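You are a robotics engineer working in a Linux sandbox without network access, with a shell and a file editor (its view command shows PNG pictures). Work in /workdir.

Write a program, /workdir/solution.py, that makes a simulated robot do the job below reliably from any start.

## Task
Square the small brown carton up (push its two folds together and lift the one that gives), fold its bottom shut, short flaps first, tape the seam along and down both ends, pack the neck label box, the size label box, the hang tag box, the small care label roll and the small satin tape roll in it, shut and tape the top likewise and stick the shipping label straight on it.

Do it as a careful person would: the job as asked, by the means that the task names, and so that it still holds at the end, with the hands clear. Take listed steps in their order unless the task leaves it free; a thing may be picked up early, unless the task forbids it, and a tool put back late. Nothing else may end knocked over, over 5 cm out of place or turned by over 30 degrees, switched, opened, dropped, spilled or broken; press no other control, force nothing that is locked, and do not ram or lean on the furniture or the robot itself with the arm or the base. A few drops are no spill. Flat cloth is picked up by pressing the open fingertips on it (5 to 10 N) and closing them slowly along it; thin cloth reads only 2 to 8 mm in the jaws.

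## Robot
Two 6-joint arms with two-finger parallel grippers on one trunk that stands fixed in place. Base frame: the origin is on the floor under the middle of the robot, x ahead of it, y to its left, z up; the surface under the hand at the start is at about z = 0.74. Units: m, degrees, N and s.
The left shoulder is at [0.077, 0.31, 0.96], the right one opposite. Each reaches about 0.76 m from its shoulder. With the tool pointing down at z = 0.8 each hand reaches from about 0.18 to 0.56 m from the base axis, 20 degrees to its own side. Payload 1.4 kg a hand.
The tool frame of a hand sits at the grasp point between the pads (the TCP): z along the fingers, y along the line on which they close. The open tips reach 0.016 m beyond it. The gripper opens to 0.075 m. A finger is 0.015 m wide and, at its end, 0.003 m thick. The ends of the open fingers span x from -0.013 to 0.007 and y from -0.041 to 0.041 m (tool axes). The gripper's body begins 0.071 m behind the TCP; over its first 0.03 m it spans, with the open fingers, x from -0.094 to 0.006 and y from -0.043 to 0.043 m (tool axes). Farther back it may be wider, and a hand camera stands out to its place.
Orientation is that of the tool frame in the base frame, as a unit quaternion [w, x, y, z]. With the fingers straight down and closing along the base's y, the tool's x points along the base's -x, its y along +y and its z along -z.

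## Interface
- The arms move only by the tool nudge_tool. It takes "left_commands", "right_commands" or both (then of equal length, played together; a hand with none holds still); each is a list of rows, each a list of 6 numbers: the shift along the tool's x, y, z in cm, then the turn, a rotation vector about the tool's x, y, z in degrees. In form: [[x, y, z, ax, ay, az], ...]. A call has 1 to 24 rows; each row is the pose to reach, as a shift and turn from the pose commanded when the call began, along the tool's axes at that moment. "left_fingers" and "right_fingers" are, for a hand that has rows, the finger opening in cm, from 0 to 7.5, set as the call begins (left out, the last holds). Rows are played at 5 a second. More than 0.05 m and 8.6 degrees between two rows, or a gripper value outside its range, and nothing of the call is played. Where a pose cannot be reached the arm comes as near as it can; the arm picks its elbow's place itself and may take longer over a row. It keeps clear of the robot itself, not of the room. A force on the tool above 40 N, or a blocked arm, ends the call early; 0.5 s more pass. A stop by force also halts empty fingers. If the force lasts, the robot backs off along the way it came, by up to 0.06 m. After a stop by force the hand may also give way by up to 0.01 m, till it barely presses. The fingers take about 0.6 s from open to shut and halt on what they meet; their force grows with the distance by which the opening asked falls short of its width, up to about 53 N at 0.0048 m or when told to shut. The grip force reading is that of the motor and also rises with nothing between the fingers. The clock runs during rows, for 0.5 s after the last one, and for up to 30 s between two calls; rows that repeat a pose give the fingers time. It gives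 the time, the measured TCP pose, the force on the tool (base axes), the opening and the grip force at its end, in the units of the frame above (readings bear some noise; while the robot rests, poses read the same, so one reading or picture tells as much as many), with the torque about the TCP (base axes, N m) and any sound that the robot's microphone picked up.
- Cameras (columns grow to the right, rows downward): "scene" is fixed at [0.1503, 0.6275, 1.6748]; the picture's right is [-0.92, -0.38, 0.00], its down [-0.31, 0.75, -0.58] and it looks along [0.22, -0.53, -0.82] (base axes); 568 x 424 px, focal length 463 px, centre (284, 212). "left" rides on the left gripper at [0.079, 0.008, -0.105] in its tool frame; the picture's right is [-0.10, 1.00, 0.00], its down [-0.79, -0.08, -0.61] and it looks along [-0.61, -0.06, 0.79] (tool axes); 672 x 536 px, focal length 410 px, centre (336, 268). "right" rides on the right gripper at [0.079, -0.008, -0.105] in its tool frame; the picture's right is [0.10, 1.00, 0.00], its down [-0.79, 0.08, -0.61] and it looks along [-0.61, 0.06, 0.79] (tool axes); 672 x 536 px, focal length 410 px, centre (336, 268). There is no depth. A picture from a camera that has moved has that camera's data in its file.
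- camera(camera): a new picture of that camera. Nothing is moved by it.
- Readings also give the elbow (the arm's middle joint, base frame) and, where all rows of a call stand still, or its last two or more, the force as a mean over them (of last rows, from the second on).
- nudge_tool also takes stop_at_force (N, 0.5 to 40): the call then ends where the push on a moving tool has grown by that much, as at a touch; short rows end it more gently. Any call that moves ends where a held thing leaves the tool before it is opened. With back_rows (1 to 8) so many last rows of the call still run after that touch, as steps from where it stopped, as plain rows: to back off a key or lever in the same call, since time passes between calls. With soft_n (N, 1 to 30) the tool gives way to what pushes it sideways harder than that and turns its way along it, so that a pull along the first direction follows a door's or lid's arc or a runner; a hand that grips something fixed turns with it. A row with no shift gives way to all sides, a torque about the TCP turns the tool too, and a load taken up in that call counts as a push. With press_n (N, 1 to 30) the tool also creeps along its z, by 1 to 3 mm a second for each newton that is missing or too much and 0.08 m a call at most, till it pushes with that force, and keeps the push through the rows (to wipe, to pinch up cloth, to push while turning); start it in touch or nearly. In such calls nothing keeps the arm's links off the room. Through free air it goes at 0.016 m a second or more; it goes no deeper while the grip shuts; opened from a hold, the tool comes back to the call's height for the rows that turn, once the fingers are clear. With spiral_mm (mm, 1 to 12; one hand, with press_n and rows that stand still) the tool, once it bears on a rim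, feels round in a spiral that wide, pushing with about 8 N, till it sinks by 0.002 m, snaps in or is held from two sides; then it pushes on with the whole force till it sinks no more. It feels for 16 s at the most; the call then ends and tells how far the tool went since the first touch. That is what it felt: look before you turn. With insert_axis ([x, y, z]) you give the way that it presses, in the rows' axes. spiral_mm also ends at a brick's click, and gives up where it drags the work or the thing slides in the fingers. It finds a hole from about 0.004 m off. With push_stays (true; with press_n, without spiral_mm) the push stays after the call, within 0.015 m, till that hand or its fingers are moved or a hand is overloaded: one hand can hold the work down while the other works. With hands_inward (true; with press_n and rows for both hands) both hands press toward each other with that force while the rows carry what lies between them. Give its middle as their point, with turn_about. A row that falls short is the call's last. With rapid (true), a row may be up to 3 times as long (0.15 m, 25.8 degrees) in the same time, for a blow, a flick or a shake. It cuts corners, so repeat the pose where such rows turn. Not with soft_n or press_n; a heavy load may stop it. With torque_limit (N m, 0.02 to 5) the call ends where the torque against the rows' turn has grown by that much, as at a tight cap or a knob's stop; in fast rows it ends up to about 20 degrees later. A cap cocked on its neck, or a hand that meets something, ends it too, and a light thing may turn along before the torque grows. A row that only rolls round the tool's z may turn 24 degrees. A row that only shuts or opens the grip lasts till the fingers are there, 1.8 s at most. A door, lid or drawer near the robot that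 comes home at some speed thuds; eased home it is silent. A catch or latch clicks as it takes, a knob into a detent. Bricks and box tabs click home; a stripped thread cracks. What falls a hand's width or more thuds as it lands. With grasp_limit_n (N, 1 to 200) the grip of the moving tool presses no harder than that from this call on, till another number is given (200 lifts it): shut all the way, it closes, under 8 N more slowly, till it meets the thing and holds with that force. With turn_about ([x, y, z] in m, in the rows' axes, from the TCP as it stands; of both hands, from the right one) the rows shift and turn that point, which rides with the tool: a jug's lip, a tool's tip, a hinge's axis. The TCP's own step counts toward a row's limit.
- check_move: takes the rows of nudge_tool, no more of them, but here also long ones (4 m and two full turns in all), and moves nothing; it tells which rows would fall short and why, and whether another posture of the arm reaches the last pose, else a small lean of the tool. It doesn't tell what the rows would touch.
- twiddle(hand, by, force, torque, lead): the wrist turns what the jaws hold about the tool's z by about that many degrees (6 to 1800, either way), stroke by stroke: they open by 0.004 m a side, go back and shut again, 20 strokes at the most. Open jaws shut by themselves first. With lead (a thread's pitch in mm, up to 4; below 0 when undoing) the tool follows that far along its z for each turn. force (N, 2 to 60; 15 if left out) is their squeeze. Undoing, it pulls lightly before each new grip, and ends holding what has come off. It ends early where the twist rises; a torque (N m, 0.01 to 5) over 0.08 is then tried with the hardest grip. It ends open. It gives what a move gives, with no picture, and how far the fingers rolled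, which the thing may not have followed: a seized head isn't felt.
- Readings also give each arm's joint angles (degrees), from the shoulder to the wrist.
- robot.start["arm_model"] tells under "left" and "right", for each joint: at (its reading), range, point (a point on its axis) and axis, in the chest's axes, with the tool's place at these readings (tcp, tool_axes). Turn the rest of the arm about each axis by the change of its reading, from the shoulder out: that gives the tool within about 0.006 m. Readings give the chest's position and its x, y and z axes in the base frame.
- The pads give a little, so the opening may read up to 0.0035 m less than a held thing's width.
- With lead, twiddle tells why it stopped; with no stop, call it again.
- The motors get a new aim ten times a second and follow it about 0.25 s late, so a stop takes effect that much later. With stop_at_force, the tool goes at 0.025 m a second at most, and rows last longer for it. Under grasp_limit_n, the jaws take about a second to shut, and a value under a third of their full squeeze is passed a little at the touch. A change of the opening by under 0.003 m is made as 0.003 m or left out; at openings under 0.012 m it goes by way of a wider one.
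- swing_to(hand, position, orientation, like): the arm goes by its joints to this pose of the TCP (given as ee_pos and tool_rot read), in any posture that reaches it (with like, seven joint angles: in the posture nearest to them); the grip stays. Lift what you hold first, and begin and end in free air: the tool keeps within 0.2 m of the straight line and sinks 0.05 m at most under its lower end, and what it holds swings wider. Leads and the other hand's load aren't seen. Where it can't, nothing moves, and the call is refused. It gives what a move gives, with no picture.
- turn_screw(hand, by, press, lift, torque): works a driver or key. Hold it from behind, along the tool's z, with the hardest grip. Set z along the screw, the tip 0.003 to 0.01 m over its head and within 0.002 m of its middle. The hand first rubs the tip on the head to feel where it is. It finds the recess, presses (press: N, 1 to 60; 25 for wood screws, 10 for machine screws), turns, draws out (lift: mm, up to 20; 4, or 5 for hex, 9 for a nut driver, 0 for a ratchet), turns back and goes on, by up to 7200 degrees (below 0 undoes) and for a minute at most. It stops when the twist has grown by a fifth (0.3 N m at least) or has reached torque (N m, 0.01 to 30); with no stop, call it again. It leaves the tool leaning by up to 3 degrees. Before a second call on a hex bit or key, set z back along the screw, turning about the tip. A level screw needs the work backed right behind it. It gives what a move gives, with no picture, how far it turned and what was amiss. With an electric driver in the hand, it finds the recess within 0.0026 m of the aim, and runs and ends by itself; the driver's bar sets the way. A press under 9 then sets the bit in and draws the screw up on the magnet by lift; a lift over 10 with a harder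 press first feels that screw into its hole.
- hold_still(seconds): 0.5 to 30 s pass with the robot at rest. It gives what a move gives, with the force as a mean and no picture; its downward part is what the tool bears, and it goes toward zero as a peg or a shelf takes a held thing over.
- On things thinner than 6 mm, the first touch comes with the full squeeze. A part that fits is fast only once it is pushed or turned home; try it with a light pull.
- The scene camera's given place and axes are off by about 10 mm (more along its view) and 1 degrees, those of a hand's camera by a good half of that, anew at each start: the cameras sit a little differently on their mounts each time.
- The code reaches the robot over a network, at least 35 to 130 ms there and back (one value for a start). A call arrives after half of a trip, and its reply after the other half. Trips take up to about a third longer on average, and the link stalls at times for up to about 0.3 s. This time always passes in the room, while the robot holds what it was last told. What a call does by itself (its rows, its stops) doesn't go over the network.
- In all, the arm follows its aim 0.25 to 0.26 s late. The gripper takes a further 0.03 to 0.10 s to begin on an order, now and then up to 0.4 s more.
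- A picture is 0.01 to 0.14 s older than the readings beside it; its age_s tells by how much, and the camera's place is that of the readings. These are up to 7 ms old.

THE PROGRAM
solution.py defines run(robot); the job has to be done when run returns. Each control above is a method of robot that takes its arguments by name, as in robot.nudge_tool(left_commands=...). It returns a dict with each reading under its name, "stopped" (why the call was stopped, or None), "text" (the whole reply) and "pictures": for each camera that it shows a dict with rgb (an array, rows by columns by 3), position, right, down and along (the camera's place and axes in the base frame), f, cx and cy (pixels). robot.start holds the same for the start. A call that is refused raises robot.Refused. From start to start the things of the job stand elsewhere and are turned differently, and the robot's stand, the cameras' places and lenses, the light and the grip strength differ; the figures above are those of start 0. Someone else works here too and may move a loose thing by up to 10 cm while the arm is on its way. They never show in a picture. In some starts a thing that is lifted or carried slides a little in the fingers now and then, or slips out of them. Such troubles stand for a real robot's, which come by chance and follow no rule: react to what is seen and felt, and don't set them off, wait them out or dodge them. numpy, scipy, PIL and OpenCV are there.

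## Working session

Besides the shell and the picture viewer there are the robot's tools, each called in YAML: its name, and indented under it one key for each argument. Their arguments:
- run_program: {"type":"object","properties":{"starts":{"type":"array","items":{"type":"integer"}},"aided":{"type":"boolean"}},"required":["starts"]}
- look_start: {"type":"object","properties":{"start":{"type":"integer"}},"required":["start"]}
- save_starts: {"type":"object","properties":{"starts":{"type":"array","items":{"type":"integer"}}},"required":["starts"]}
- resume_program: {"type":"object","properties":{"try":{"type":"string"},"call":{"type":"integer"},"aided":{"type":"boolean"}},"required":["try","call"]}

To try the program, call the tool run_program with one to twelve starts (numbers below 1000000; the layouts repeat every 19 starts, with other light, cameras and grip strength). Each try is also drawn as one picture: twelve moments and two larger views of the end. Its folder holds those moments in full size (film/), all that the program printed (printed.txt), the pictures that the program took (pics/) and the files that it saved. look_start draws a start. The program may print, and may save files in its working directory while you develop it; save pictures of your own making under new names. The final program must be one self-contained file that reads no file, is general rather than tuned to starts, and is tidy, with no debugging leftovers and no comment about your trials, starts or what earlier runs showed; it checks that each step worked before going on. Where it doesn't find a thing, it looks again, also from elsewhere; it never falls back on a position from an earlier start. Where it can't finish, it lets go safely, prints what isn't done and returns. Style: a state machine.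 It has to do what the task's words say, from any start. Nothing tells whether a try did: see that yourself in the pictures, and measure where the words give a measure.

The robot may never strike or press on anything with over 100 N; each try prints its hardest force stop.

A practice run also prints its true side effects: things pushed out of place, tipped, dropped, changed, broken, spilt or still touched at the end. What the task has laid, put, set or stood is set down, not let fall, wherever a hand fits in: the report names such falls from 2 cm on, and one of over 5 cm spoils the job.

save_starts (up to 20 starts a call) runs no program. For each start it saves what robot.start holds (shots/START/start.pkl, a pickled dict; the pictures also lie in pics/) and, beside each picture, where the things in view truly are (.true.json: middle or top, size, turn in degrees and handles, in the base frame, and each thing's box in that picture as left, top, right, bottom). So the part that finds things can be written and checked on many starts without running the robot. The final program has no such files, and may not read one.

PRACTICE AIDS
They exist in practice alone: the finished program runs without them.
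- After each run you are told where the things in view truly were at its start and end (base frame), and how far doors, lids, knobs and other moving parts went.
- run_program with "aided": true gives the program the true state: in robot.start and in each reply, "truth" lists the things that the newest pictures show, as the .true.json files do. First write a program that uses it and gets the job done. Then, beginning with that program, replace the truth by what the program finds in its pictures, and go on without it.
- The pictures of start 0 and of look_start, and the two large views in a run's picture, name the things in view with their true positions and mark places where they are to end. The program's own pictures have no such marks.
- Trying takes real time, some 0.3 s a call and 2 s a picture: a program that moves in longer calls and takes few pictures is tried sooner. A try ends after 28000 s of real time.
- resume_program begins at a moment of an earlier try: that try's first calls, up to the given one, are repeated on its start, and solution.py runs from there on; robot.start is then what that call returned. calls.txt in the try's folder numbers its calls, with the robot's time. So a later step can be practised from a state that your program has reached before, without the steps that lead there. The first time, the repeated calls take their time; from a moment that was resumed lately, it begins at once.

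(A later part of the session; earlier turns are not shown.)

```bash
cd /workdir/runs; for d in $(ls -d 069*); do echo $d; sed -n '/STATE.*fold_far/,$p' $d/log.txt | grep -v "travel\|let_go" | cut -c1-4,10-200; done
```

```text
069_start11
198  STATE 18 fold_far_flap
201  SHOW flap/begin_fold:[2298] F(-73,-1,-1)y-1 bb-4 bt2 B(81,-8,-1) lb104 lw88 rb91 L(3,3,-0)ff(0.0,0.0,0.0)+(-0.1,-1.7,-0.6)
202  SHOW _far_flap/press:[2299] F(-74,-1,-1)y-1 bb23 B(81,-8,-1) lb105 lw88 rb91 L(-1,4,-3)ff(-2.7,-0.0,-8.3)+(1.5,-2.5,-1.1)
203  SHOW _far_flap/press:[2299] F(-73,-1,-1)y-1 bb52 bt2 B(81,-8,-1) lb105 lw88 rb91 L(-4,5,-5)ff(-1.9,0.0,-6.2)+(2.4,-5.5,-2.1)
204  SHOW fold_far_flap:[2302] F(-69,-8,-1)y3 bb52 B(85,-5,-1) lb85 lw87 rb89 R(2,-2,0)ff(0.0,0.0,0.0)+(0.1,0.7,-0.1)
205  SHOW _far_flap/press:[2303] F(-69,-8,-1)y3 bb76 B(85,-5,-1) lb88 lw87 rb89 L(0,5,-10)ff(-1.1,-0.0,-6.0)+(-0.0,-0.2,0.9)
206  SHOW _far_flap/press:[2303] F(-69,-8,-1)y3 bb90 B(85,-5,-1) lb90 lw88 rb90 L(4,3,-2)ff(0.0,0.0,-7.0)+(-1.1,-1.3,-0.8)
208  SHOW fold_far_flap:[2306] F(-69,-8,-1)y3 bb90 B(85,-5,-1) lb90 lw87 rb90 R(4,4,3)ff(0.0,0.0,0.0)+(-0.9,-1.5,-0.6)
209  SHOW fold_far_flap:[2307] F(-69,-8,-1)y3 bb90 B(85,-5,-1) lb90 lw87 rb90 R(6,4,1)ff(0.0,0.0,-8.0)+(-2.1,-2.0,-0.1)
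210  SHOW d_far_flap/lift:[2308] F(-69,-8,-1)y3 bb90 B(85,-5,-1) lb90 lw87 rb90 L(1,-2,6)ff(0.0,0.0,0.0)+(-0.0,-0.4,-0.9)
210  STATE 19 fold_near_flap
212      fit q0.81 carton (407,4) 46.5 inverted w90 n1 f78 r90 l90 | err (5,4,-1) 1 tilt 90 r90 b90 f0 l90 [ov1]
216  SHOW flap/begin_fold:[2316] F(-71,-1,-1)y1 bb90 B(83,-6,-1) lb90 lw87 rb90 L(2,-0,-2)ff(0.0,0.0,0.0)+(-0.3,-0.1,0.4)
217  SHOW near_flap/press:[2316] F(-69,-1,-1)y1 bb90 B(85,-6,-1) fb45 lb90 lw87 rb90 L(7,2,-4)ff(2.1,-0.0,-6.5)+(-1.3,-0.8,-0.1)
218  SHOW near_flap/press:[2316] F(-69,-1,-1)y1 bb90 B(85,-5,-1) fb90 lb90 lw87 rb90 L(-0,-2,-3)ff(0.1,0.0,-8.2)+(0.7,1.2,1.4)
219  SHOW fold_near_flap:[2317] F(-69,-1,-1)y1 bb86 B(85,-5,-1) fb90 lb90 lw87 rb90 L(-0,-2,-4)ff(0.0,0.0,-13.0)+(0.9,0.6,1.2) R(2,2,-2)ff(0.0,0.0,0.0)+(-1.7,-1.4,0.2)
221      fit q0.81 carton (414,8) 46.8 inverted w90 n90 f92 r90 l90 | err (-2,3,-1) 0 tilt 90 l90 f90 b86 W87 r90 [ov2]
222  STATE 20 tape
224      fit q0.63 tape gun (352,-500) 42.3 |  [ov3]
226    tape/take:[2340] R lag(-4,5,-3) F[1, 0, 3] w50.0 | err (-1,3,-1) 0 tilt 90 l90 f90 b86 W87 r90
227    tape/take:[2340] R lag(-1,2,-3) F[1, 0, 4] w21.9 | err (-1,3,-1) 0 tilt 90 l90 f90 b86 W87 r90
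228    tape/take:[2340] R lag(3,1,-1) F[-1, 2, -9] w21.9 | err (-1,3,-1) 0 tilt 90 l90 f90 b86 W87 r90
231    tape:[2346] R lag(1,0,-4) F[12, -3, -5] w21.9 | err (-1,3,-1) 0 tilt 90 l90 f90 b86 W87 r90
232    tape:[2346] R lag(-1,2,-2) F[-1, -1, -10] w21.9 | err (-1,3,-1) 0 tilt 90 l90 f90 b86 W87 r90
233    TEXT heard: rip, rip
233    tape:[2346] R lag(-6,5,-6) F[6, 3, 2] w21.9 | err (-1,3,-1) 0 tilt 90 l90 f90 b90 W87 r90
234    tape/lift:[2347] L lag(1,-2,4) F[0, -1, -4] w0.0 | err (-1,3,-1) 0 tilt 90 l90 f90 b90 W87 r90
236    tape/pin:[2348] L lag(1,-2,4) F[1, 1, 4] w0.0 | err (-2,3,-1) 0 tilt 90 l90 W87 b90 f90 r90
237    tape/pin:[2348] L lag(1,-2,1) F[0, 3, 16] w0.0 | err (-2,2,-1) 0 tilt 90 l90 W87 b90 f90 r90
238    TEXT heard: rip, rip, rip
238    tape:[2350] R lag(2,-4,-8) F[1, -8, -1] w21.9 | err (-2,2,-1) 0 tilt 90 l90 W87 b90 f90 r90
239    TEXT heard: rip
239    tape:[2350] R lag(4,-5,-2) F[-3, 10, -4] w21.9 | err (0,1,-1) 1 tilt 90 l90 W87 b90 f90 r90
240    TEXT heard: rip
240    tape:[2350] R lag(5,-4,-1) F[-2, 3, 1] w21.9 | err (0,1,-1) 1 tilt 90 l90 W87 b90 f90 r90
241    TEXT heard: snap
241    tape:[2350] R lag(3,-2,0) F[0, -1, -10] w21.9 | err (0,1,-1) 1 tilt 90 l90 W87 b90 f90 r90
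242    tape/lift:[2351] L lag(-0,-4,3) F[-1, 0, -4] w0.0 | err (0,1,-1) 1 tilt 90 l90 b90 W87 f90 r90
246    tape/put:[2353] R lag(-3,-0,-1) F[1, -1, -1] w21.9 | err (0,1,-1) 1 tilt 90 W87 l90 b90
247    tape/put/release:[2353] R lag(-1,-0,-4) F[0, 1, 1] w21.9 | err (0,1,-1) 1 tilt 90 W87 l90 b90
248    tape/put/release:[2353] R lag(-1,-0,-4) F[1, 1, 1] w45.9 | err (0,1,-1) 1 tilt 90 W87 l90 b90
249    tape/put/lift:[2353] R lag(2,-1,-2) F[-1, 1, -4] w45.9 | err (0,1,-1) 1 tilt 90 W87 l90 b90
249  STATE 21 check_tape
254      fit q0.77 carton (413,5) 47.6 inverted w90 n84 f86 r90 l90 | err (0,4,-1) 0 tilt 90 l90 r90 f90 b90 W87 [ov4]
256      share 0.96875 pic 13
258      share 1.0 pic 14
260      share 0.96875 pic 15
264      share 0.125 pic 17
264  STATE 22 turn_over
266    turn_over/slide:[2398] L lag(-5,4,-3) F[-6, 3, -2] w50.0 R lag(2,-1,-1) F[14, 5, 3] w49.8 | err (-6,3,-1) -2 tilt 90 r90 l90 W87 b90 f90
267    turn_over/slide:[2398] L lag(-1,4,-2) F[-7, 3, -1] w50.0 R lag(-0,2,-2) F[12, 5, 0] w50.0 | err (-5,4,-1) -2 tilt 90 r90 l90 W87 b90 f90
268    turn_over/slide:[2398] L lag(3,-3,2) F[-3, 2, 1] w50.2 R lag(-5,-0,-4) F[7, 1, 1] w50.0 | err (-3,4,-1) -2 tilt 90 r90 l90 W87 f90 b90
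269    turn_over/slide:[2398] L lag(4,0,-0) F[0, -2, -4] w50.0 R lag(3,-1,-1) F[0, 1, -4] w50.0 | err (-2,6,-1) -2 tilt 90 r90 l90 W87 b90 f90
272      fit q0.67 carton (388,10) -2.4 inverted w90 n90 f90 r90 l90 | err (0,3,-1) 0 tilt 90 r90 l90 f90 W87 b90 [ov5]
272  STATE 23 turn_over
275    turn_over/through:[2405] L lag(-6,0,-3) F[1, 5, 4] w0.0 R lag(1,0,1) F[-2, -3, 6] w0.0 | err (2,4,-1) 0 tilt 90 W87 r90 l90 f90 b90
276    turn_over:[2406] L lag(-7,-3,-2) F[2, 13, 2] w0.0 R lag(0,2,1) F[-2, -14, 3] w0.0 | err (2,4,-1) 0 tilt 90 W87 r90 l90 f90 b90
277    turn_over/through:[2407] L lag(-5,-3,-3) F[-1, 7, -7] w0.0 R lag(-2,2,5) F[2, -11, -5] w0.0 | err (3,5,46) -1 tilt 89 W87 r90 l90 f90 b90
279    turn_over/through:[2409] L lag(-2,-3,-5) F[0, 10, 3] w0.0 R lag(-3,2,-3) F[1, -11, 3] w0.0 | err (3,8,92) 2 tilt 106 W87 l-1 r1
280    turn_over/through:[2410] L lag(2,-3,3) F[-4, 10, 6] w0.0 R lag(-2,2,2) F[-4, -11, 5] w0.0 | err (2,7,-0) 1 tilt 90 W87 l-1 r1
281    turn_over/through:[2411] L lag(5,-0,-2) F[-1, -3, -4] w0.0 R lag(3,-0,0) F[-2, 4, -6] w0.0 | err (1,6,-0) 1 tilt 90 W87 r1 l-1
281  STATE 24 review_turn
284      fit q0.79 carton (387,15) -0.5 upright w90 n0 f0 r0 l0 | err (1,-2,-0) -0 tilt 90 l-1 r1 b1 W87 f0 [ov6]
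284  STATE 25 pack
286      fit q0.89 neck label box (561,238) -37.7 | err (-3,2) z757 1 tilt 0 [ov7]
287    pack/pick/take:[2431] L lag(-5,-0,-5) F[0, 0, 3] w71.7 | err (1,-2,-0) -0 tilt 90 W87 l-1 f0
288    pack/pick/take:[2431] L lag(-3,-1,-4) F[-2, 1, 4] w49.5 | err (1,-2,-0) -0 tilt 90 W87 l-1 f0
289    pack/pick/take:[2431] L lag(-3,0,-6) F[0, -1, -5] w49.5 | err (1,-2,-0) -0 tilt 90 W87 l-1 f0
291    pack:[2437] L lag(0,3,-4) F[-2, 3, 2] w49.5 | err (1,-2,-0) -0 tilt 90 r1 b1
292    pack/release:[2439] L lag(1,3,-4) F[-1, 2, 2] w49.5 | err (1,-2,-0) -0 tilt 90 r1 b1
293    pack/release:[2439] L lag(2,2,-3) F[-2, 3, 2] w61.5 | err (1,-2,-0) -0 tilt 90 r1 f0
294    pack:[2441] L lag(0,-6,2) F[-8, 4, -4] w61.5 | err (1,-2,-0) -0 tilt 90 r1 b1 f0 l-1
297  STATE 26 pack
299      fit q0.89 size label box (267,257) 68.0 | err (-1,-3) z755 -0 tilt 0 [ov8]
300    pack/relocate/pick/take:[2429] L lag(-9,1,-1) F[0, 0, 3] w66.5 | err (1,-2,-0) -0 tilt 90 W87 l-1 b1
301    pack/relocate/pick/take:[2429] L lag(-5,0,-2) F[-1, 0, 4] w44.5 | err (1,-2,-0) -0 tilt 90 W87 l-1 b1
302    pack/relocate/pick/take:[2429] L lag(3,-1,-0) F[-2, 0, -4] w44.5 | err (1,-2,-0) -0 tilt 90 W87 l-1 b1
304    pack/relocate/put:[2429] L lag(-9,2,-2) F[1, 1, 2] w44.5 | err (1,-2,-0) -0 tilt 90 W87 l-1 b1
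305    pack/relocate/put/release:[2429] L lag(-5,1,-2) F[-1, 2, 2] w44.5 | err (1,-2,-0) -0 tilt 90 W87 l-1 b1
306    pack/relocate/put/release:[2429] L lag(-6,-0,-2) F[1, 1, 3] w68.5 | err (1,-2,-0) -0 tilt 90 W87 l-1 b1
307    pack/relocate/put/lift:[2429] L lag(4,-1,0) F[-2, -1, -4] w68.5 | err (1,-2,-0) -0 tilt 90 W87 l-1 b1
308      fit q0.87 size label box (254,261) -70.7 | err (-0,-1) z755 -0 tilt 0 [ov9]
308  STATE 27 pack
310      fit q0.76 size label box (256,261) -71.1 | err (-2,-1) z755 0 tilt 0 [ov10]
311    pack/pick/take:[2431] L lag(-9,-2,-2) F[-1, 1, 3] w68.5 | err (1,-2,-0) -0 tilt 90 W87 l-1 b1
312    pack/pick/take:[2431] L lag(-5,-2,-2) F[0, 0, 4] w44.4 | err (1,-2,-0) -0 tilt 90 W87 l-1 b1
313    pack/pick/take:[2431] L lag(4,1,1) F[0, 0, -4] w44.4 | err (1,-2,-0) -0 tilt 90 W87 l-1 b1
315    pack:[2437] L lag(1,4,-4) F[1, 2, 5] w44.4 | err (1,1,-0) -0 tilt 90 r1 f0 b1
316    pack/release:[2439] L lag(1,4,-4) F[1, 0, 6] w44.4 | err (1,1,-0) -0 tilt 90 r1 f0 b1
317    pack/release:[2439] L lag(1,4,-5) F[1, 0, 2] w57.3 | err (1,1,-0) -0 tilt 90 r1 b1 f0
318    pack:[2441] L lag(4,1,-7) F[0, -1, -4] w57.3 | err (1,1,-0) -0 tilt 90 r1 f0 b1 l-2
321  STATE 28 pack
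324      fit q0.90 hang tag box (236,121) 75.3 | err (-0,1) z758 -0 tilt 0 [ov11]
325    pack/pick/take:[2431] L lag(-8,3,-2) F[2, 1, 2] w74.3 | err (1,1,-0) -0 tilt 90 W87 l-2 b1
326    pack/pick/take:[2431] L lag(-5,1,-3) F[0, 2, 3] w51.3 | err (1,1,-0) -0 tilt 90 W87 l-2 b1
327    pack/pick/take:[2431] L lag(2,1,-1) F[-1, -1, -4] w51.3 | err (1,1,-0) -0 tilt 90 W87 l-2 b1
330    pack:[2437] L lag(-4,1,-4) F[1, -1, 3] w51.3 | err (1,1,-0) -0 tilt 90 W87 b1 f0
331    pack/release:[2439] L lag(-4,1,-4) F[2, -1, 4] w51.3 | err (1,1,-0) -0 tilt 90 W87 b1
332    pack/release:[2439] L lag(-4,1,-4) F[-2, 2, 2] w64.4 | err (1,1,-0) -0 tilt 90 W87 b1
333    pack:[2441] L lag(1,5,-5) F[5, -3, 2] w64.4 | err (1,1,-0) -0 tilt 90 f0 b1 l-2 r1 W87
336  STATE 29 pack
338      fit q0.87 care label roll (380,323) 4.0 | err (-2,-3) z756 3 tilt 0 [ov12]
339    pack/pick/take:[2431] L lag(-6,2,-2) F[0, 0, 3] w75.0 | err (1,1,-0) -0 tilt 90 W87 l-2 b1
340    pack/pick/take:[2431] L lag(-4,1,-3) F[2, 0, 4] w54.9 | err (1,1,-0) -0 tilt 90 W87 l-2 b1
341    pack/pick/take:[2431] L lag(0,2,-2) F[0, -2, -3] w54.9 | err (1,1,-0) -0 tilt 90 W87 l-2 b1
343    pack:[2437] L lag(-4,4,-5) F[0, 0, 2] w54.9 | err (1,1,-0) -0 tilt 90 b1 W87 f0
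344    pack/release:[2439] L lag(-3,3,-5) F[0, 0, 2] w54.9 | err (1,1,-0) -0 tilt 90 b1 W87 f0
345    pack/release:[2439] L lag(-3,3,-5) F[-1, 1, 2] w67.0 | err (1,1,-0) -0 tilt 90 b1 W87 f0
346    pack:[2441] L lag(1,2,-3) F[-1, 0, -4] w67.0 | err (1,1,-0) -0 tilt 90 f0 b1 l-2 r1 W87
349  STATE 30 pack
351      fit q0.68 satin tape roll (515,348) -54.4 | err (-1,-2) z756 -51 tilt 0 [ov13]
352    pack/pick/take:[2431] L lag(-5,1,-3) F[0, 0, 2] w75.0 | err (1,1,-0) -0 tilt 90 W87 l-2 f0 r1
353    pack/pick/take:[2431] L lag(-4,2,-7) F[-11, -2, 3] w55.1 | err (1,1,-0) -0 tilt 90 W87 l-2 f0 r1
354    pack/pick/take:[2431] L lag(-0,2,-4) F[0, -1, -5] w55.1 | err (1,1,-0) -0 tilt 90 W87 l-2 f0 r1
356    pack:[2437] L lag(-3,1,-4) F[1, 0, 2] w55.1 | err (1,1,-0) -0 tilt 90 W87 l-2 f0 b1
357    pack/release:[2439] L lag(-2,-0,-4) F[2, 0, 3] w55.1 | err (1,1,-0) -0 tilt 90 W87 l-2 f0 b1
358    pack/release:[2439] L lag(-2,-0,-4) F[1, 0, 3] w67.2 | err (1,1,-0) -0 tilt 90 W87 l-2 f0 b1
359    pack:[2441] L lag(0,2,0) F[7, -4, 4] w67.2 | err (1,1,-0) -0 tilt 90 l-2 f0 b1 W87 r1
360  STATE 31 pack
360  STATE 32 review_station
363      fit q0.90 carton (387,11) -1.1 upright w93 n0 f0 r0 l0 | err (1,3,-0) 0 tilt 90 r1 b1 l-2 f0 W87 [ov14]
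363  STATE 33 bring_to_station
365    bring_to_station:[2222] L lag(-2,0,-3) F[1, -1, 4] w39.9 R lag(-2,-1,-2) F[0, 0, 3] w39.9 | err (1,3,-0) 0 tilt 90 l-2 r1 W87 b1 f0
366    bring_to_station:[2223] L lag(-2,1,-3) F[1, 0, 4] w2.6 R lag(-2,0,-2) F[0, -1, 4] w2.6 | err (1,3,-0) 0 tilt 90 l-0 r0 W87 b1 f0
367    bring_to_station:[2225] L lag(-2,-0,-3) F[0, 1, -7] w2.6 R lag(-1,-0,-3) F[0, 0, -5] w2.6 | err (1,3,10) 0 tilt 90 l-1 r0 W87 b1 f0
368    bring_to_station:[2232] L lag(1,2,-1) F[-4, 8, -4] w2.6 R lag(-1,-2,-1) F[-10, -3, -4] w2.6 | err (1,5,12) -1 tilt 90 l-1 r0 W87 b1 f0
369    bring_to_station:[2235] L lag(-2,2,-3) F[1, 0, 5] w2.6 R lag(-2,-0,0) F[0, 0, 4] w2.6 | err (-1,7,-0) 0 tilt 90 l0 r-1 W87 b1 f0
370    bring_to_station:[2236] L lag(-2,3,-4) F[0, 0, 0] w39.6 R lag(-3,1,0) F[-1, 0, 1] w39.6 | err (-1,7,-0) 0 tilt 90 l0 r-1 W87 b1 f0
371    bring_to_station/lift:[2237] L lag(4,-1,-0) F[1, -2, -4] w39.6 R lag(3,2,1) F[-1, 1, -4] w39.6 | err (-1,7,-0) 0 tilt 90 r-1 l0 b1 f0 W87
371  STATE 34 review_station
375      fit q0.94 carton (430,-17) 42.7 upright w93 n0 f0 r0 l0 | err (0,2,-0) 0 tilt 90 b1 l0 f0 r-1 W87 [ov15]
375  STATE 35 bring_to_station
375  STATE 36 park_gun
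377      fit q0.62 tape gun (349,-501) 42.6 | err (7,4) z769 -1 tilt 0 [ov16]
377  STATE 37 fold_short_flaps
380  SHOW laps/begin_fold:[2285] F(79,5,-0)y0 bb90 B(-75,-1,-0) fb90 rb90 rt2 R(-5,-3,-1)ff(0.0,0.0,0.0)+(0.4,0.3,0.1)
381  SHOW ort_flaps/press:[2285] F(79,5,-0)y0 bb90 B(-75,-1,-0) fb90 rb90 rt66 R(-8,-0,-10)ff(-0.5,1.0,-3.8)+(0.3,0.7,2.0)
382  SHOW ort_flaps/press:[2285] F(79,5,-0)y0 bb90 B(-75,-1,-0) fb90 lb90 rb90 rt106 R(-7,-8,-1)ff(-0.4,-0.0,-3.5)+(0.1,2.0,0.7)
384  SHOW old_short_flaps:[2287] F(79,5,-0)y0 bb90 B(-75,-2,-0) fb90 rb90 rt61 R(-2,-3,-1)ff(0.0,0.0,0.0)+(-0.1,0.6,0.5)
386      fit q0.79 carton (428,-19) 42.3 upright w93 n0 f0 r64 l0 | err (2,4,-0) 1 tilt 90 r61 b0 f0 l0 [ov17]
390  SHOW laps/begin_fold:[2290] F(81,6,-0)y1 B(-73,-2,-0) fb90 lw87 rb90 rt61 R(-0,-1,-0)ff(0.0,0.0,0.0)+(0.4,0.3,-0.1)
391  SHOW ort_flaps/press:[2290] F(81,6,-0)y1 B(-73,-2,-0) fb90 lt67 lw87 rb90 rt61 R(4,-3,-8)ff(0.0,-1.1,-4.0)+(-1.6,-0.4,2.5)
392  SHOW ort_flaps/press:[2290] F(81,6,-0)y1 B(-73,-2,-0) fb90 lt104 lw87 rb90 rt101 R(0,2,-5)ff(0.0,0.0,-6.0)+(-0.7,-0.9,1.8)
393  SHOW old_short_flaps:[2291] F(81,6,-0)y1 B(-73,-2,-0) fb90 lt102 lw87 rb90 rt90 R(-7,3,-1)ff(0.0,0.0,-3.5)+(1.5,-0.0,-0.1)
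393  STATE 38 fold_far_flap
396  SHOW flap/begin_fold:[2298] F(81,6,-0)y1 B(-73,-2,-0) fb90 lt103 lw87 rb90 rt90 L(0,1,-1)ff(0.0,0.0,0.0)+(-0.1,0.3,0.4)
397  SHOW _far_flap/press:[2299] F(81,6,-0)y1 B(-73,-2,-0) fb90 ft27 lt103 lw87 rb90 rt90 L(-4,2,-5)ff(-2.7,0.0,-8.3)+(0.7,0.6,0.6)
398  SHOW _far_flap/press:[2299] F(81,7,-0)y1 B(-73,-2,-0) fb90 ft52 lt103 lw87 rb90 rt90 L(-3,2,-7)ff(-1.9,0.0,-6.2)+(-0.2,1.4,1.4)
399  SHOW fold_far_flap:[2302] F(83,8,-0)y3 B(-70,-4,-0) fb90 ft53 lt89 lw87 rb90 rt85 R(2,-3,-3)ff(0.0,0.0,0.0)+(-0.6,0.2,0.6)
400  SHOW _far_flap/press:[2303] F(83,12,-0)y3 B(-70,-3,-0) fb90 ft76 lt89 lw87 rb90 rt88 L(1,7,-10)ff(-1.1,0.0,-6.0)+(-0.2,-1.7,-0.4)
401  SHOW _far_flap/press:[2303] F(83,12,-0)y3 B(-70,-3,-0) fb90 ft90 lt90 lw87 rb90 rt90 L(4,2,-1)ff(0.0,0.0,-7.0)+(-1.0,-1.2,-0.9)
403  SHOW fold_far_flap:[2306] F(83,12,-0)y3 B(-70,-3,-0) fb90 ft90 lt90 lw87 rb90 rt90 R(1,4,5)ff(0.0,0.0,0.0)+(0.1,-0.4,-0.7)
404  SHOW fold_far_flap:[2307] F(83,12,-0)y3 B(-70,-3,-0) fb90 ft90 lt90 lw87 rb90 rt90 R(2,4,2)ff(0.0,0.0,-8.0)+(-0.9,-0.7,-0.1)
405  SHOW d_far_flap/lift:[2308] F(83,12,-0)y3 B(-70,-3,-0) fb90 ft90 lt90 lw87 rb90 rt90 L(3,-3,6)ff(0.0,0.0,0.0)+(-0.1,-0.1,-0.7)
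405  STATE 39 fold_near_flap
407      fit q0.89 carton (428,-13) 45.0 upright w93 n0 f78 r90 l90 | err (3,2,-0) 0 tilt 90 r90 f90 b0 l90 W87 [ov18]
411  SHOW flap/begin_fold:[2316] F(80,3,-0)y0 bb90 B(-73,-5,-0) ft90 lt90 lw87 rb90 rt90 L(3,0,-1)ff(0.0,0.0,0.0)+(-0.6,-0.2,-0.1)
412  SHOW near_flap/press:[2316] F(80,3,-0)y0 bb90 bt49 B(-73,-5,-0) ft90 lt90 lw87 rb90 rt90 L(8,2,-6)ff(2.1,-0.0,-6.5)+(-0.9,0.0,0.8)
413  SHOW near_flap/press:[2316] F(80,3,-0)y0 bb90 bt90 B(-73,-5,-0) ft90 lt90 lw87 rb90 rt90 L(-0,-2,-3)ff(0.1,-0.0,-8.2)+(0.5,0.7,1.0)
414  SHOW fold_near_flap:[2317] F(80,3,-0)y0 bb90 bt90 B(-73,-5,-0) ft86 lt90 lw87 rb90 rt90 L(0,-1,-4)ff(0.0,0.0,-13.0)+(0.7,0.5,0.9) R(3,5,3)ff(0.0,0.0,0.0)+(-1.1,-1.3,-0.5)
416      fit q0.96 carton (429,-14) 45.0 upright w93 n89 f89 r90 l90 | err (1,2,-0) 0 tilt 90 l90 b90 f86 W87 r90 [ov19]
417  STATE 40 tape
419      fit q0.70 tape gun (351,-501) 42.8 | err (5,4) z769 -1 tilt 0 [ov20]
421    tape/take:[2340] R lag(-6,2,-3) F[1, 0, 3] w49.6 | err (1,2,-0) 0 tilt 90 l90 b90 f86 W87 r90
422    tape/take:[2340] R lag(-4,-0,-3) F[0, 1, 4] w21.9 | err (1,2,-0) 0 tilt 90 l90 b90 f86 W87 r90
423    tape/take:[2340] R lag(1,-2,-2) F[-1, 0, -8] w21.9 | err (1,2,-0) 0 tilt 90 l90 b90 f86 W87 r90
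426    TEXT heard: rip
426    tape:[2346] R lag(-0,0,-4) F[13, -4, -8] w21.9 | err (1,2,-0) 0 tilt 90 l90 b90 f86 W87 r90
427    tape:[2346] R lag(-2,2,-2) F[-1, -1, -10] w21.9 | err (1,2,-0) 0 tilt 90 l90 b90 f86 W87 r90
428    TEXT heard: rip, rip
428    tape:[2346] R lag(-5,6,-2) F[7, 3, 1] w21.9 | err (1,2,-0) 0 tilt 90 l90 b90 f90 W87 r90
429    tape/lift:[2347] L lag(1,-2,3) F[0, 0, -3] w0.0 | err (1,2,-0) 0 tilt 90 l90 b90 f90 W87 r90
431    tape/pin:[2348] L lag(-1,-2,4) F[1, 2, 5] w0.0 | err (1,2,-0) 0 tilt 90 l90 W87 f90 b90 r90
432    tape/pin:[2348] L lag(-1,-1,1) F[0, 2, 16] w0.0 | err (1,2,-0) 0 tilt 90 l90 W87 f90 b90 r90
433    TEXT heard: rip, rip, rip
433    tape:[2350] R lag(1,-4,-5) F[-1, -8, 2] w21.8 | err (1,2,-0) 0 tilt 90 l90 W87 f90 b90 r90
434    TEXT heard: rip
434    tape:[2350] R lag(-0,-2,1) F[-4, 10, -4] w21.9 | err (1,2,-0) 0 tilt 90 l90 W87 f90 b90 r90
435    TEXT heard: rip
435    tape:[2350] R lag(-0,-2,0) F[-3, 4, 1] w21.8 | err (1,2,-0) 0 tilt 90 l90 W87 f90 b90 r90
436    TEXT heard: snap
436    tape:[2350] R lag(3,-2,2) F[0, 0, -10] w21.8 | err (1,2,-0) 0 tilt 90 l90 W87 f90 b90 r90
437    tape/lift:[2351] L lag(-2,-2,3) F[0, -1, -4] w0.0 | err (1,2,-0) 1 tilt 90 l90 f90 W87 b90 r90
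441    tape/put:[2353] R lag(-3,1,-0) F[2, 1, -1] w21.8 | err (1,2,-0) 1 tilt 90 W87 l90
442    tape/put/release:[2353] R lag(-3,1,-4) F[0, 1, 2] w21.9 | err (1,2,-0) 1 tilt 90 W87 l90
443    tape/put/release:[2353] R lag(-3,2,-4) F[0, 1, 2] w45.7 | err (1,2,-0) 1 tilt 90 W87 l90
444    tape/put/lift:[2353] R lag(2,0,-2) F[0, 0, -3] w45.7 | err (1,2,-0) 1 tilt 90 W87 l90
444  STATE 41 check_tape
447      fit q0.91 carton (428,-13) 45.2 upright w93 n83 f80 r90 l90 | err (3,2,-0) 1 tilt 90 l90 b90 f90 W87 r90 [ov21]
449      share 0.96875 pic 52
451      share 1.0 pic 53
453      share 0.96875 pic 54
455      share 0.5625 pic 55
455  STATE 42 stick_label
458      fit q0.79 shipping label (598,-411) -13.2 | err (1,4) z815 0 tilt 0 [ov22]
460    stick_label:[2453] R lag(0,-1,1) F[-4, 2, 5] w29.6 | err (3,2,-0) 1 tilt 90 r90 b90 W87 l90 f90
461    stick_label:[2454] R lag(4,-1,7) F[-6, 2, 4] w0.3 | err (3,2,-0) 1 tilt 90 r90 b90 W87 l90 f90
462    stick_label:[2455] R lag(-2,-1,-1) F[4, -3, -5] w0.3 | err (3,2,-0) 1 tilt 90 r90 b90 f90 W87 l90
465    stick_label:[2457] R lag(-4,0,-3) F[1, -1, 3] w0.3 | err (-1,2,-0) -1 tilt 90 f90 r90 l90 b90 W87
466    stick_label/dab:[2458] L lag(-0,1,2) F[0, 0, 5] w0.0 | err (-1,2,-0) -1 tilt 90 f90 l90 r90 b90 W87
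467    stick_label/dab:[2458] L lag(0,1,1) F[-1, 2, 10] w0.0 | err (-1,2,-0) -1 tilt 90 f90 l90 r90 b90 W87
468    stick_label:[2459] R lag(-3,2,-3) F[-1, 0, 2] w15.3 | err (-1,2,-0) -1 tilt 90 f90 l90 r90 b90 W87
469    stick_label:[2461] R lag(3,-2,-5) F[14, 0, 0] w15.3 | err (-1,2,-0) -1 tilt 90 f90 l90 b90 r90 W87
471    stick_label/dab:[2465] L lag(-2,3,1) F[0, 0, 4] w0.0 | err (-1,2,-0) -1 tilt 90 f90 l90 b90 r90 W87
472    stick_label/dab:[2465] L lag(-1,3,1) F[0, 2, 9] w0.0 | err (-1,2,-0) -1 tilt 90 f90 l90 b90 r90 W87
473    stick_label/dab:[2465] L lag(-1,3,2) F[-4, 1, 5] w0.0 | err (-1,2,-0) -1 tilt 90 f90 r90 b90 l90 W87
474    stick_label/dab:[2465] L lag(-0,3,1) F[-4, 1, 10] w0.0 | err (-1,2,-0) -1 tilt 90 f90 r90 b90 l90 W87
475    stick_label/dab:[2465] L lag(-2,0,2) F[0, 2, 5] w0.0 | err (-1,2,-0) -1 tilt 90 f90 r90 b90 l90 W87
476    stick_label/dab:[2465] L lag(-1,1,0) F[-1, 2, 10] w0.0 | err (-1,2,-0) -1 tilt 90 f90 r90 b90 l90 W87
477    stick_label/dab:[2465] L lag(-1,2,2) F[-1, 0, 7] w0.0 | err (-0,1,-0) -1 tilt 90 l90 f90 b90 W87 r90
478    stick_label/dab:[2465] L lag(-0,2,0) F[-2, 0, 11] w0.0 | err (-0,1,-0) -1 tilt 90 l90 f90 b90 W87 r90
479    stick_label/dab:[2465] L lag(-0,2,2) F[-1, 1, 7] w0.0 | err (-0,1,-0) -1 tilt 90 f90 l90 b90 W87 r90
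480    stick_label/dab:[2465] L lag(0,2,2) F[-1, 1, 11] w0.0 | err (-0,1,-0) -1 tilt 90 f90 l90 b90 W87 r90
481    stick_label/lift:[2466] L lag(3,0,2) F[-1, 0, -4] w0.0 | err (-0,1,-0) -1 tilt 90 f90 l90 b90 W87 r90
481  STATE 43 check_label
483      fit q0.00 shipping label (455,14) 135.2 | err (3,2) z845 -1 tilt 0 [ov23]
483      find q0.00 shipping label (455,14) 135.2 | err (3,2) z845 -1 tilt 0 [ov24]
485      fit q0.00 shipping label (455,14) 135.2 | err (3,2) z845 -1 tilt 0 [ov25]
485      find q0.00 shipping label (455,14) 135.2 | err (3,2) z845 -1 tilt 0 [ov26]
485      find q0.00 shipping label (455,14) 135.2 | err (3,2) z845 -1 tilt 0 [ov27]
487      find q0.00 shipping label (455,14) 135.2 | err (3,2) z845 -1 tilt 0 [ov28]
489      find q0.00 shipping label (455,14) 135.2 | err (3,2) z845 -1 tilt 0 [ov29]
491      find q0.00 shipping label (455,14) 135.2 | err (3,2) z845 -1 tilt 0 [ov30]
493      find q0.00 shipping label (455,14) 135.2 | err (3,2) z845 -1 tilt 0 [ov31]
495      find q0.00 shipping label (455,14) 135.2 | err (3,2) z845 -1 tilt 0 [ov32]
497      find q0.00 shipping label (455,14) 135.2 | err (3,2) z845 -1 tilt 0 [ov33]
499      find q0.00 shipping label (455,14) 135.2 | err (3,2) z845 -1 tilt 0 [ov34]
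501      find q0.00 shipping label (455,14) 135.2 | err (3,2) z845 -1 tilt 0 [ov35]
503      find q0.00 shipping label (455,14) 135.2 | err (3,2) z845 -1 tilt 0 [ov36]
505      find q0.00 shipping label (455,14) 135.2 | err (3,2) z845 -1 tilt 0 [ov37]
506    TEXT left hand out of reach, approached as far as the arm can: row 6 (row 6: the arm would meet the robot's body; short by 0.01 m and 2.0 degrees)
508  PRINT check_label: a move was stopped (out of reach)
510    TEXT left hand out of reach, approached as far as the arm can: row 2 (row 2: the arm would meet the robot's body; short by 0.007 m and 0.0 degrees)
513  STATE 44 check_label
```

```bash
cd /workdir; ls runs | tail -20; wc -l src/*.py
```

```text
059_start7
060_start1
060_start11
060_start5
060_start6
060_start8
061_start11
061_start3
061_start7
062_start7
063_start0
063_start11
063_start3
063_start7
064_start7
065_start11
066_start7
067_start11
068_start11
069_start11
   162 src/a_geometry.py
   188 src/b_arm.py
   148 src/c_planning.py
   134 src/d_rig.py
   223 src/e_models.py
   144 src/f_vision.py
   237 src/g_fitting.py
   222 src/h_eyes.py
   262 src/i_handling.py
   251 src/j_layout.py
   513 src/k_job.py
  2484 total
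```

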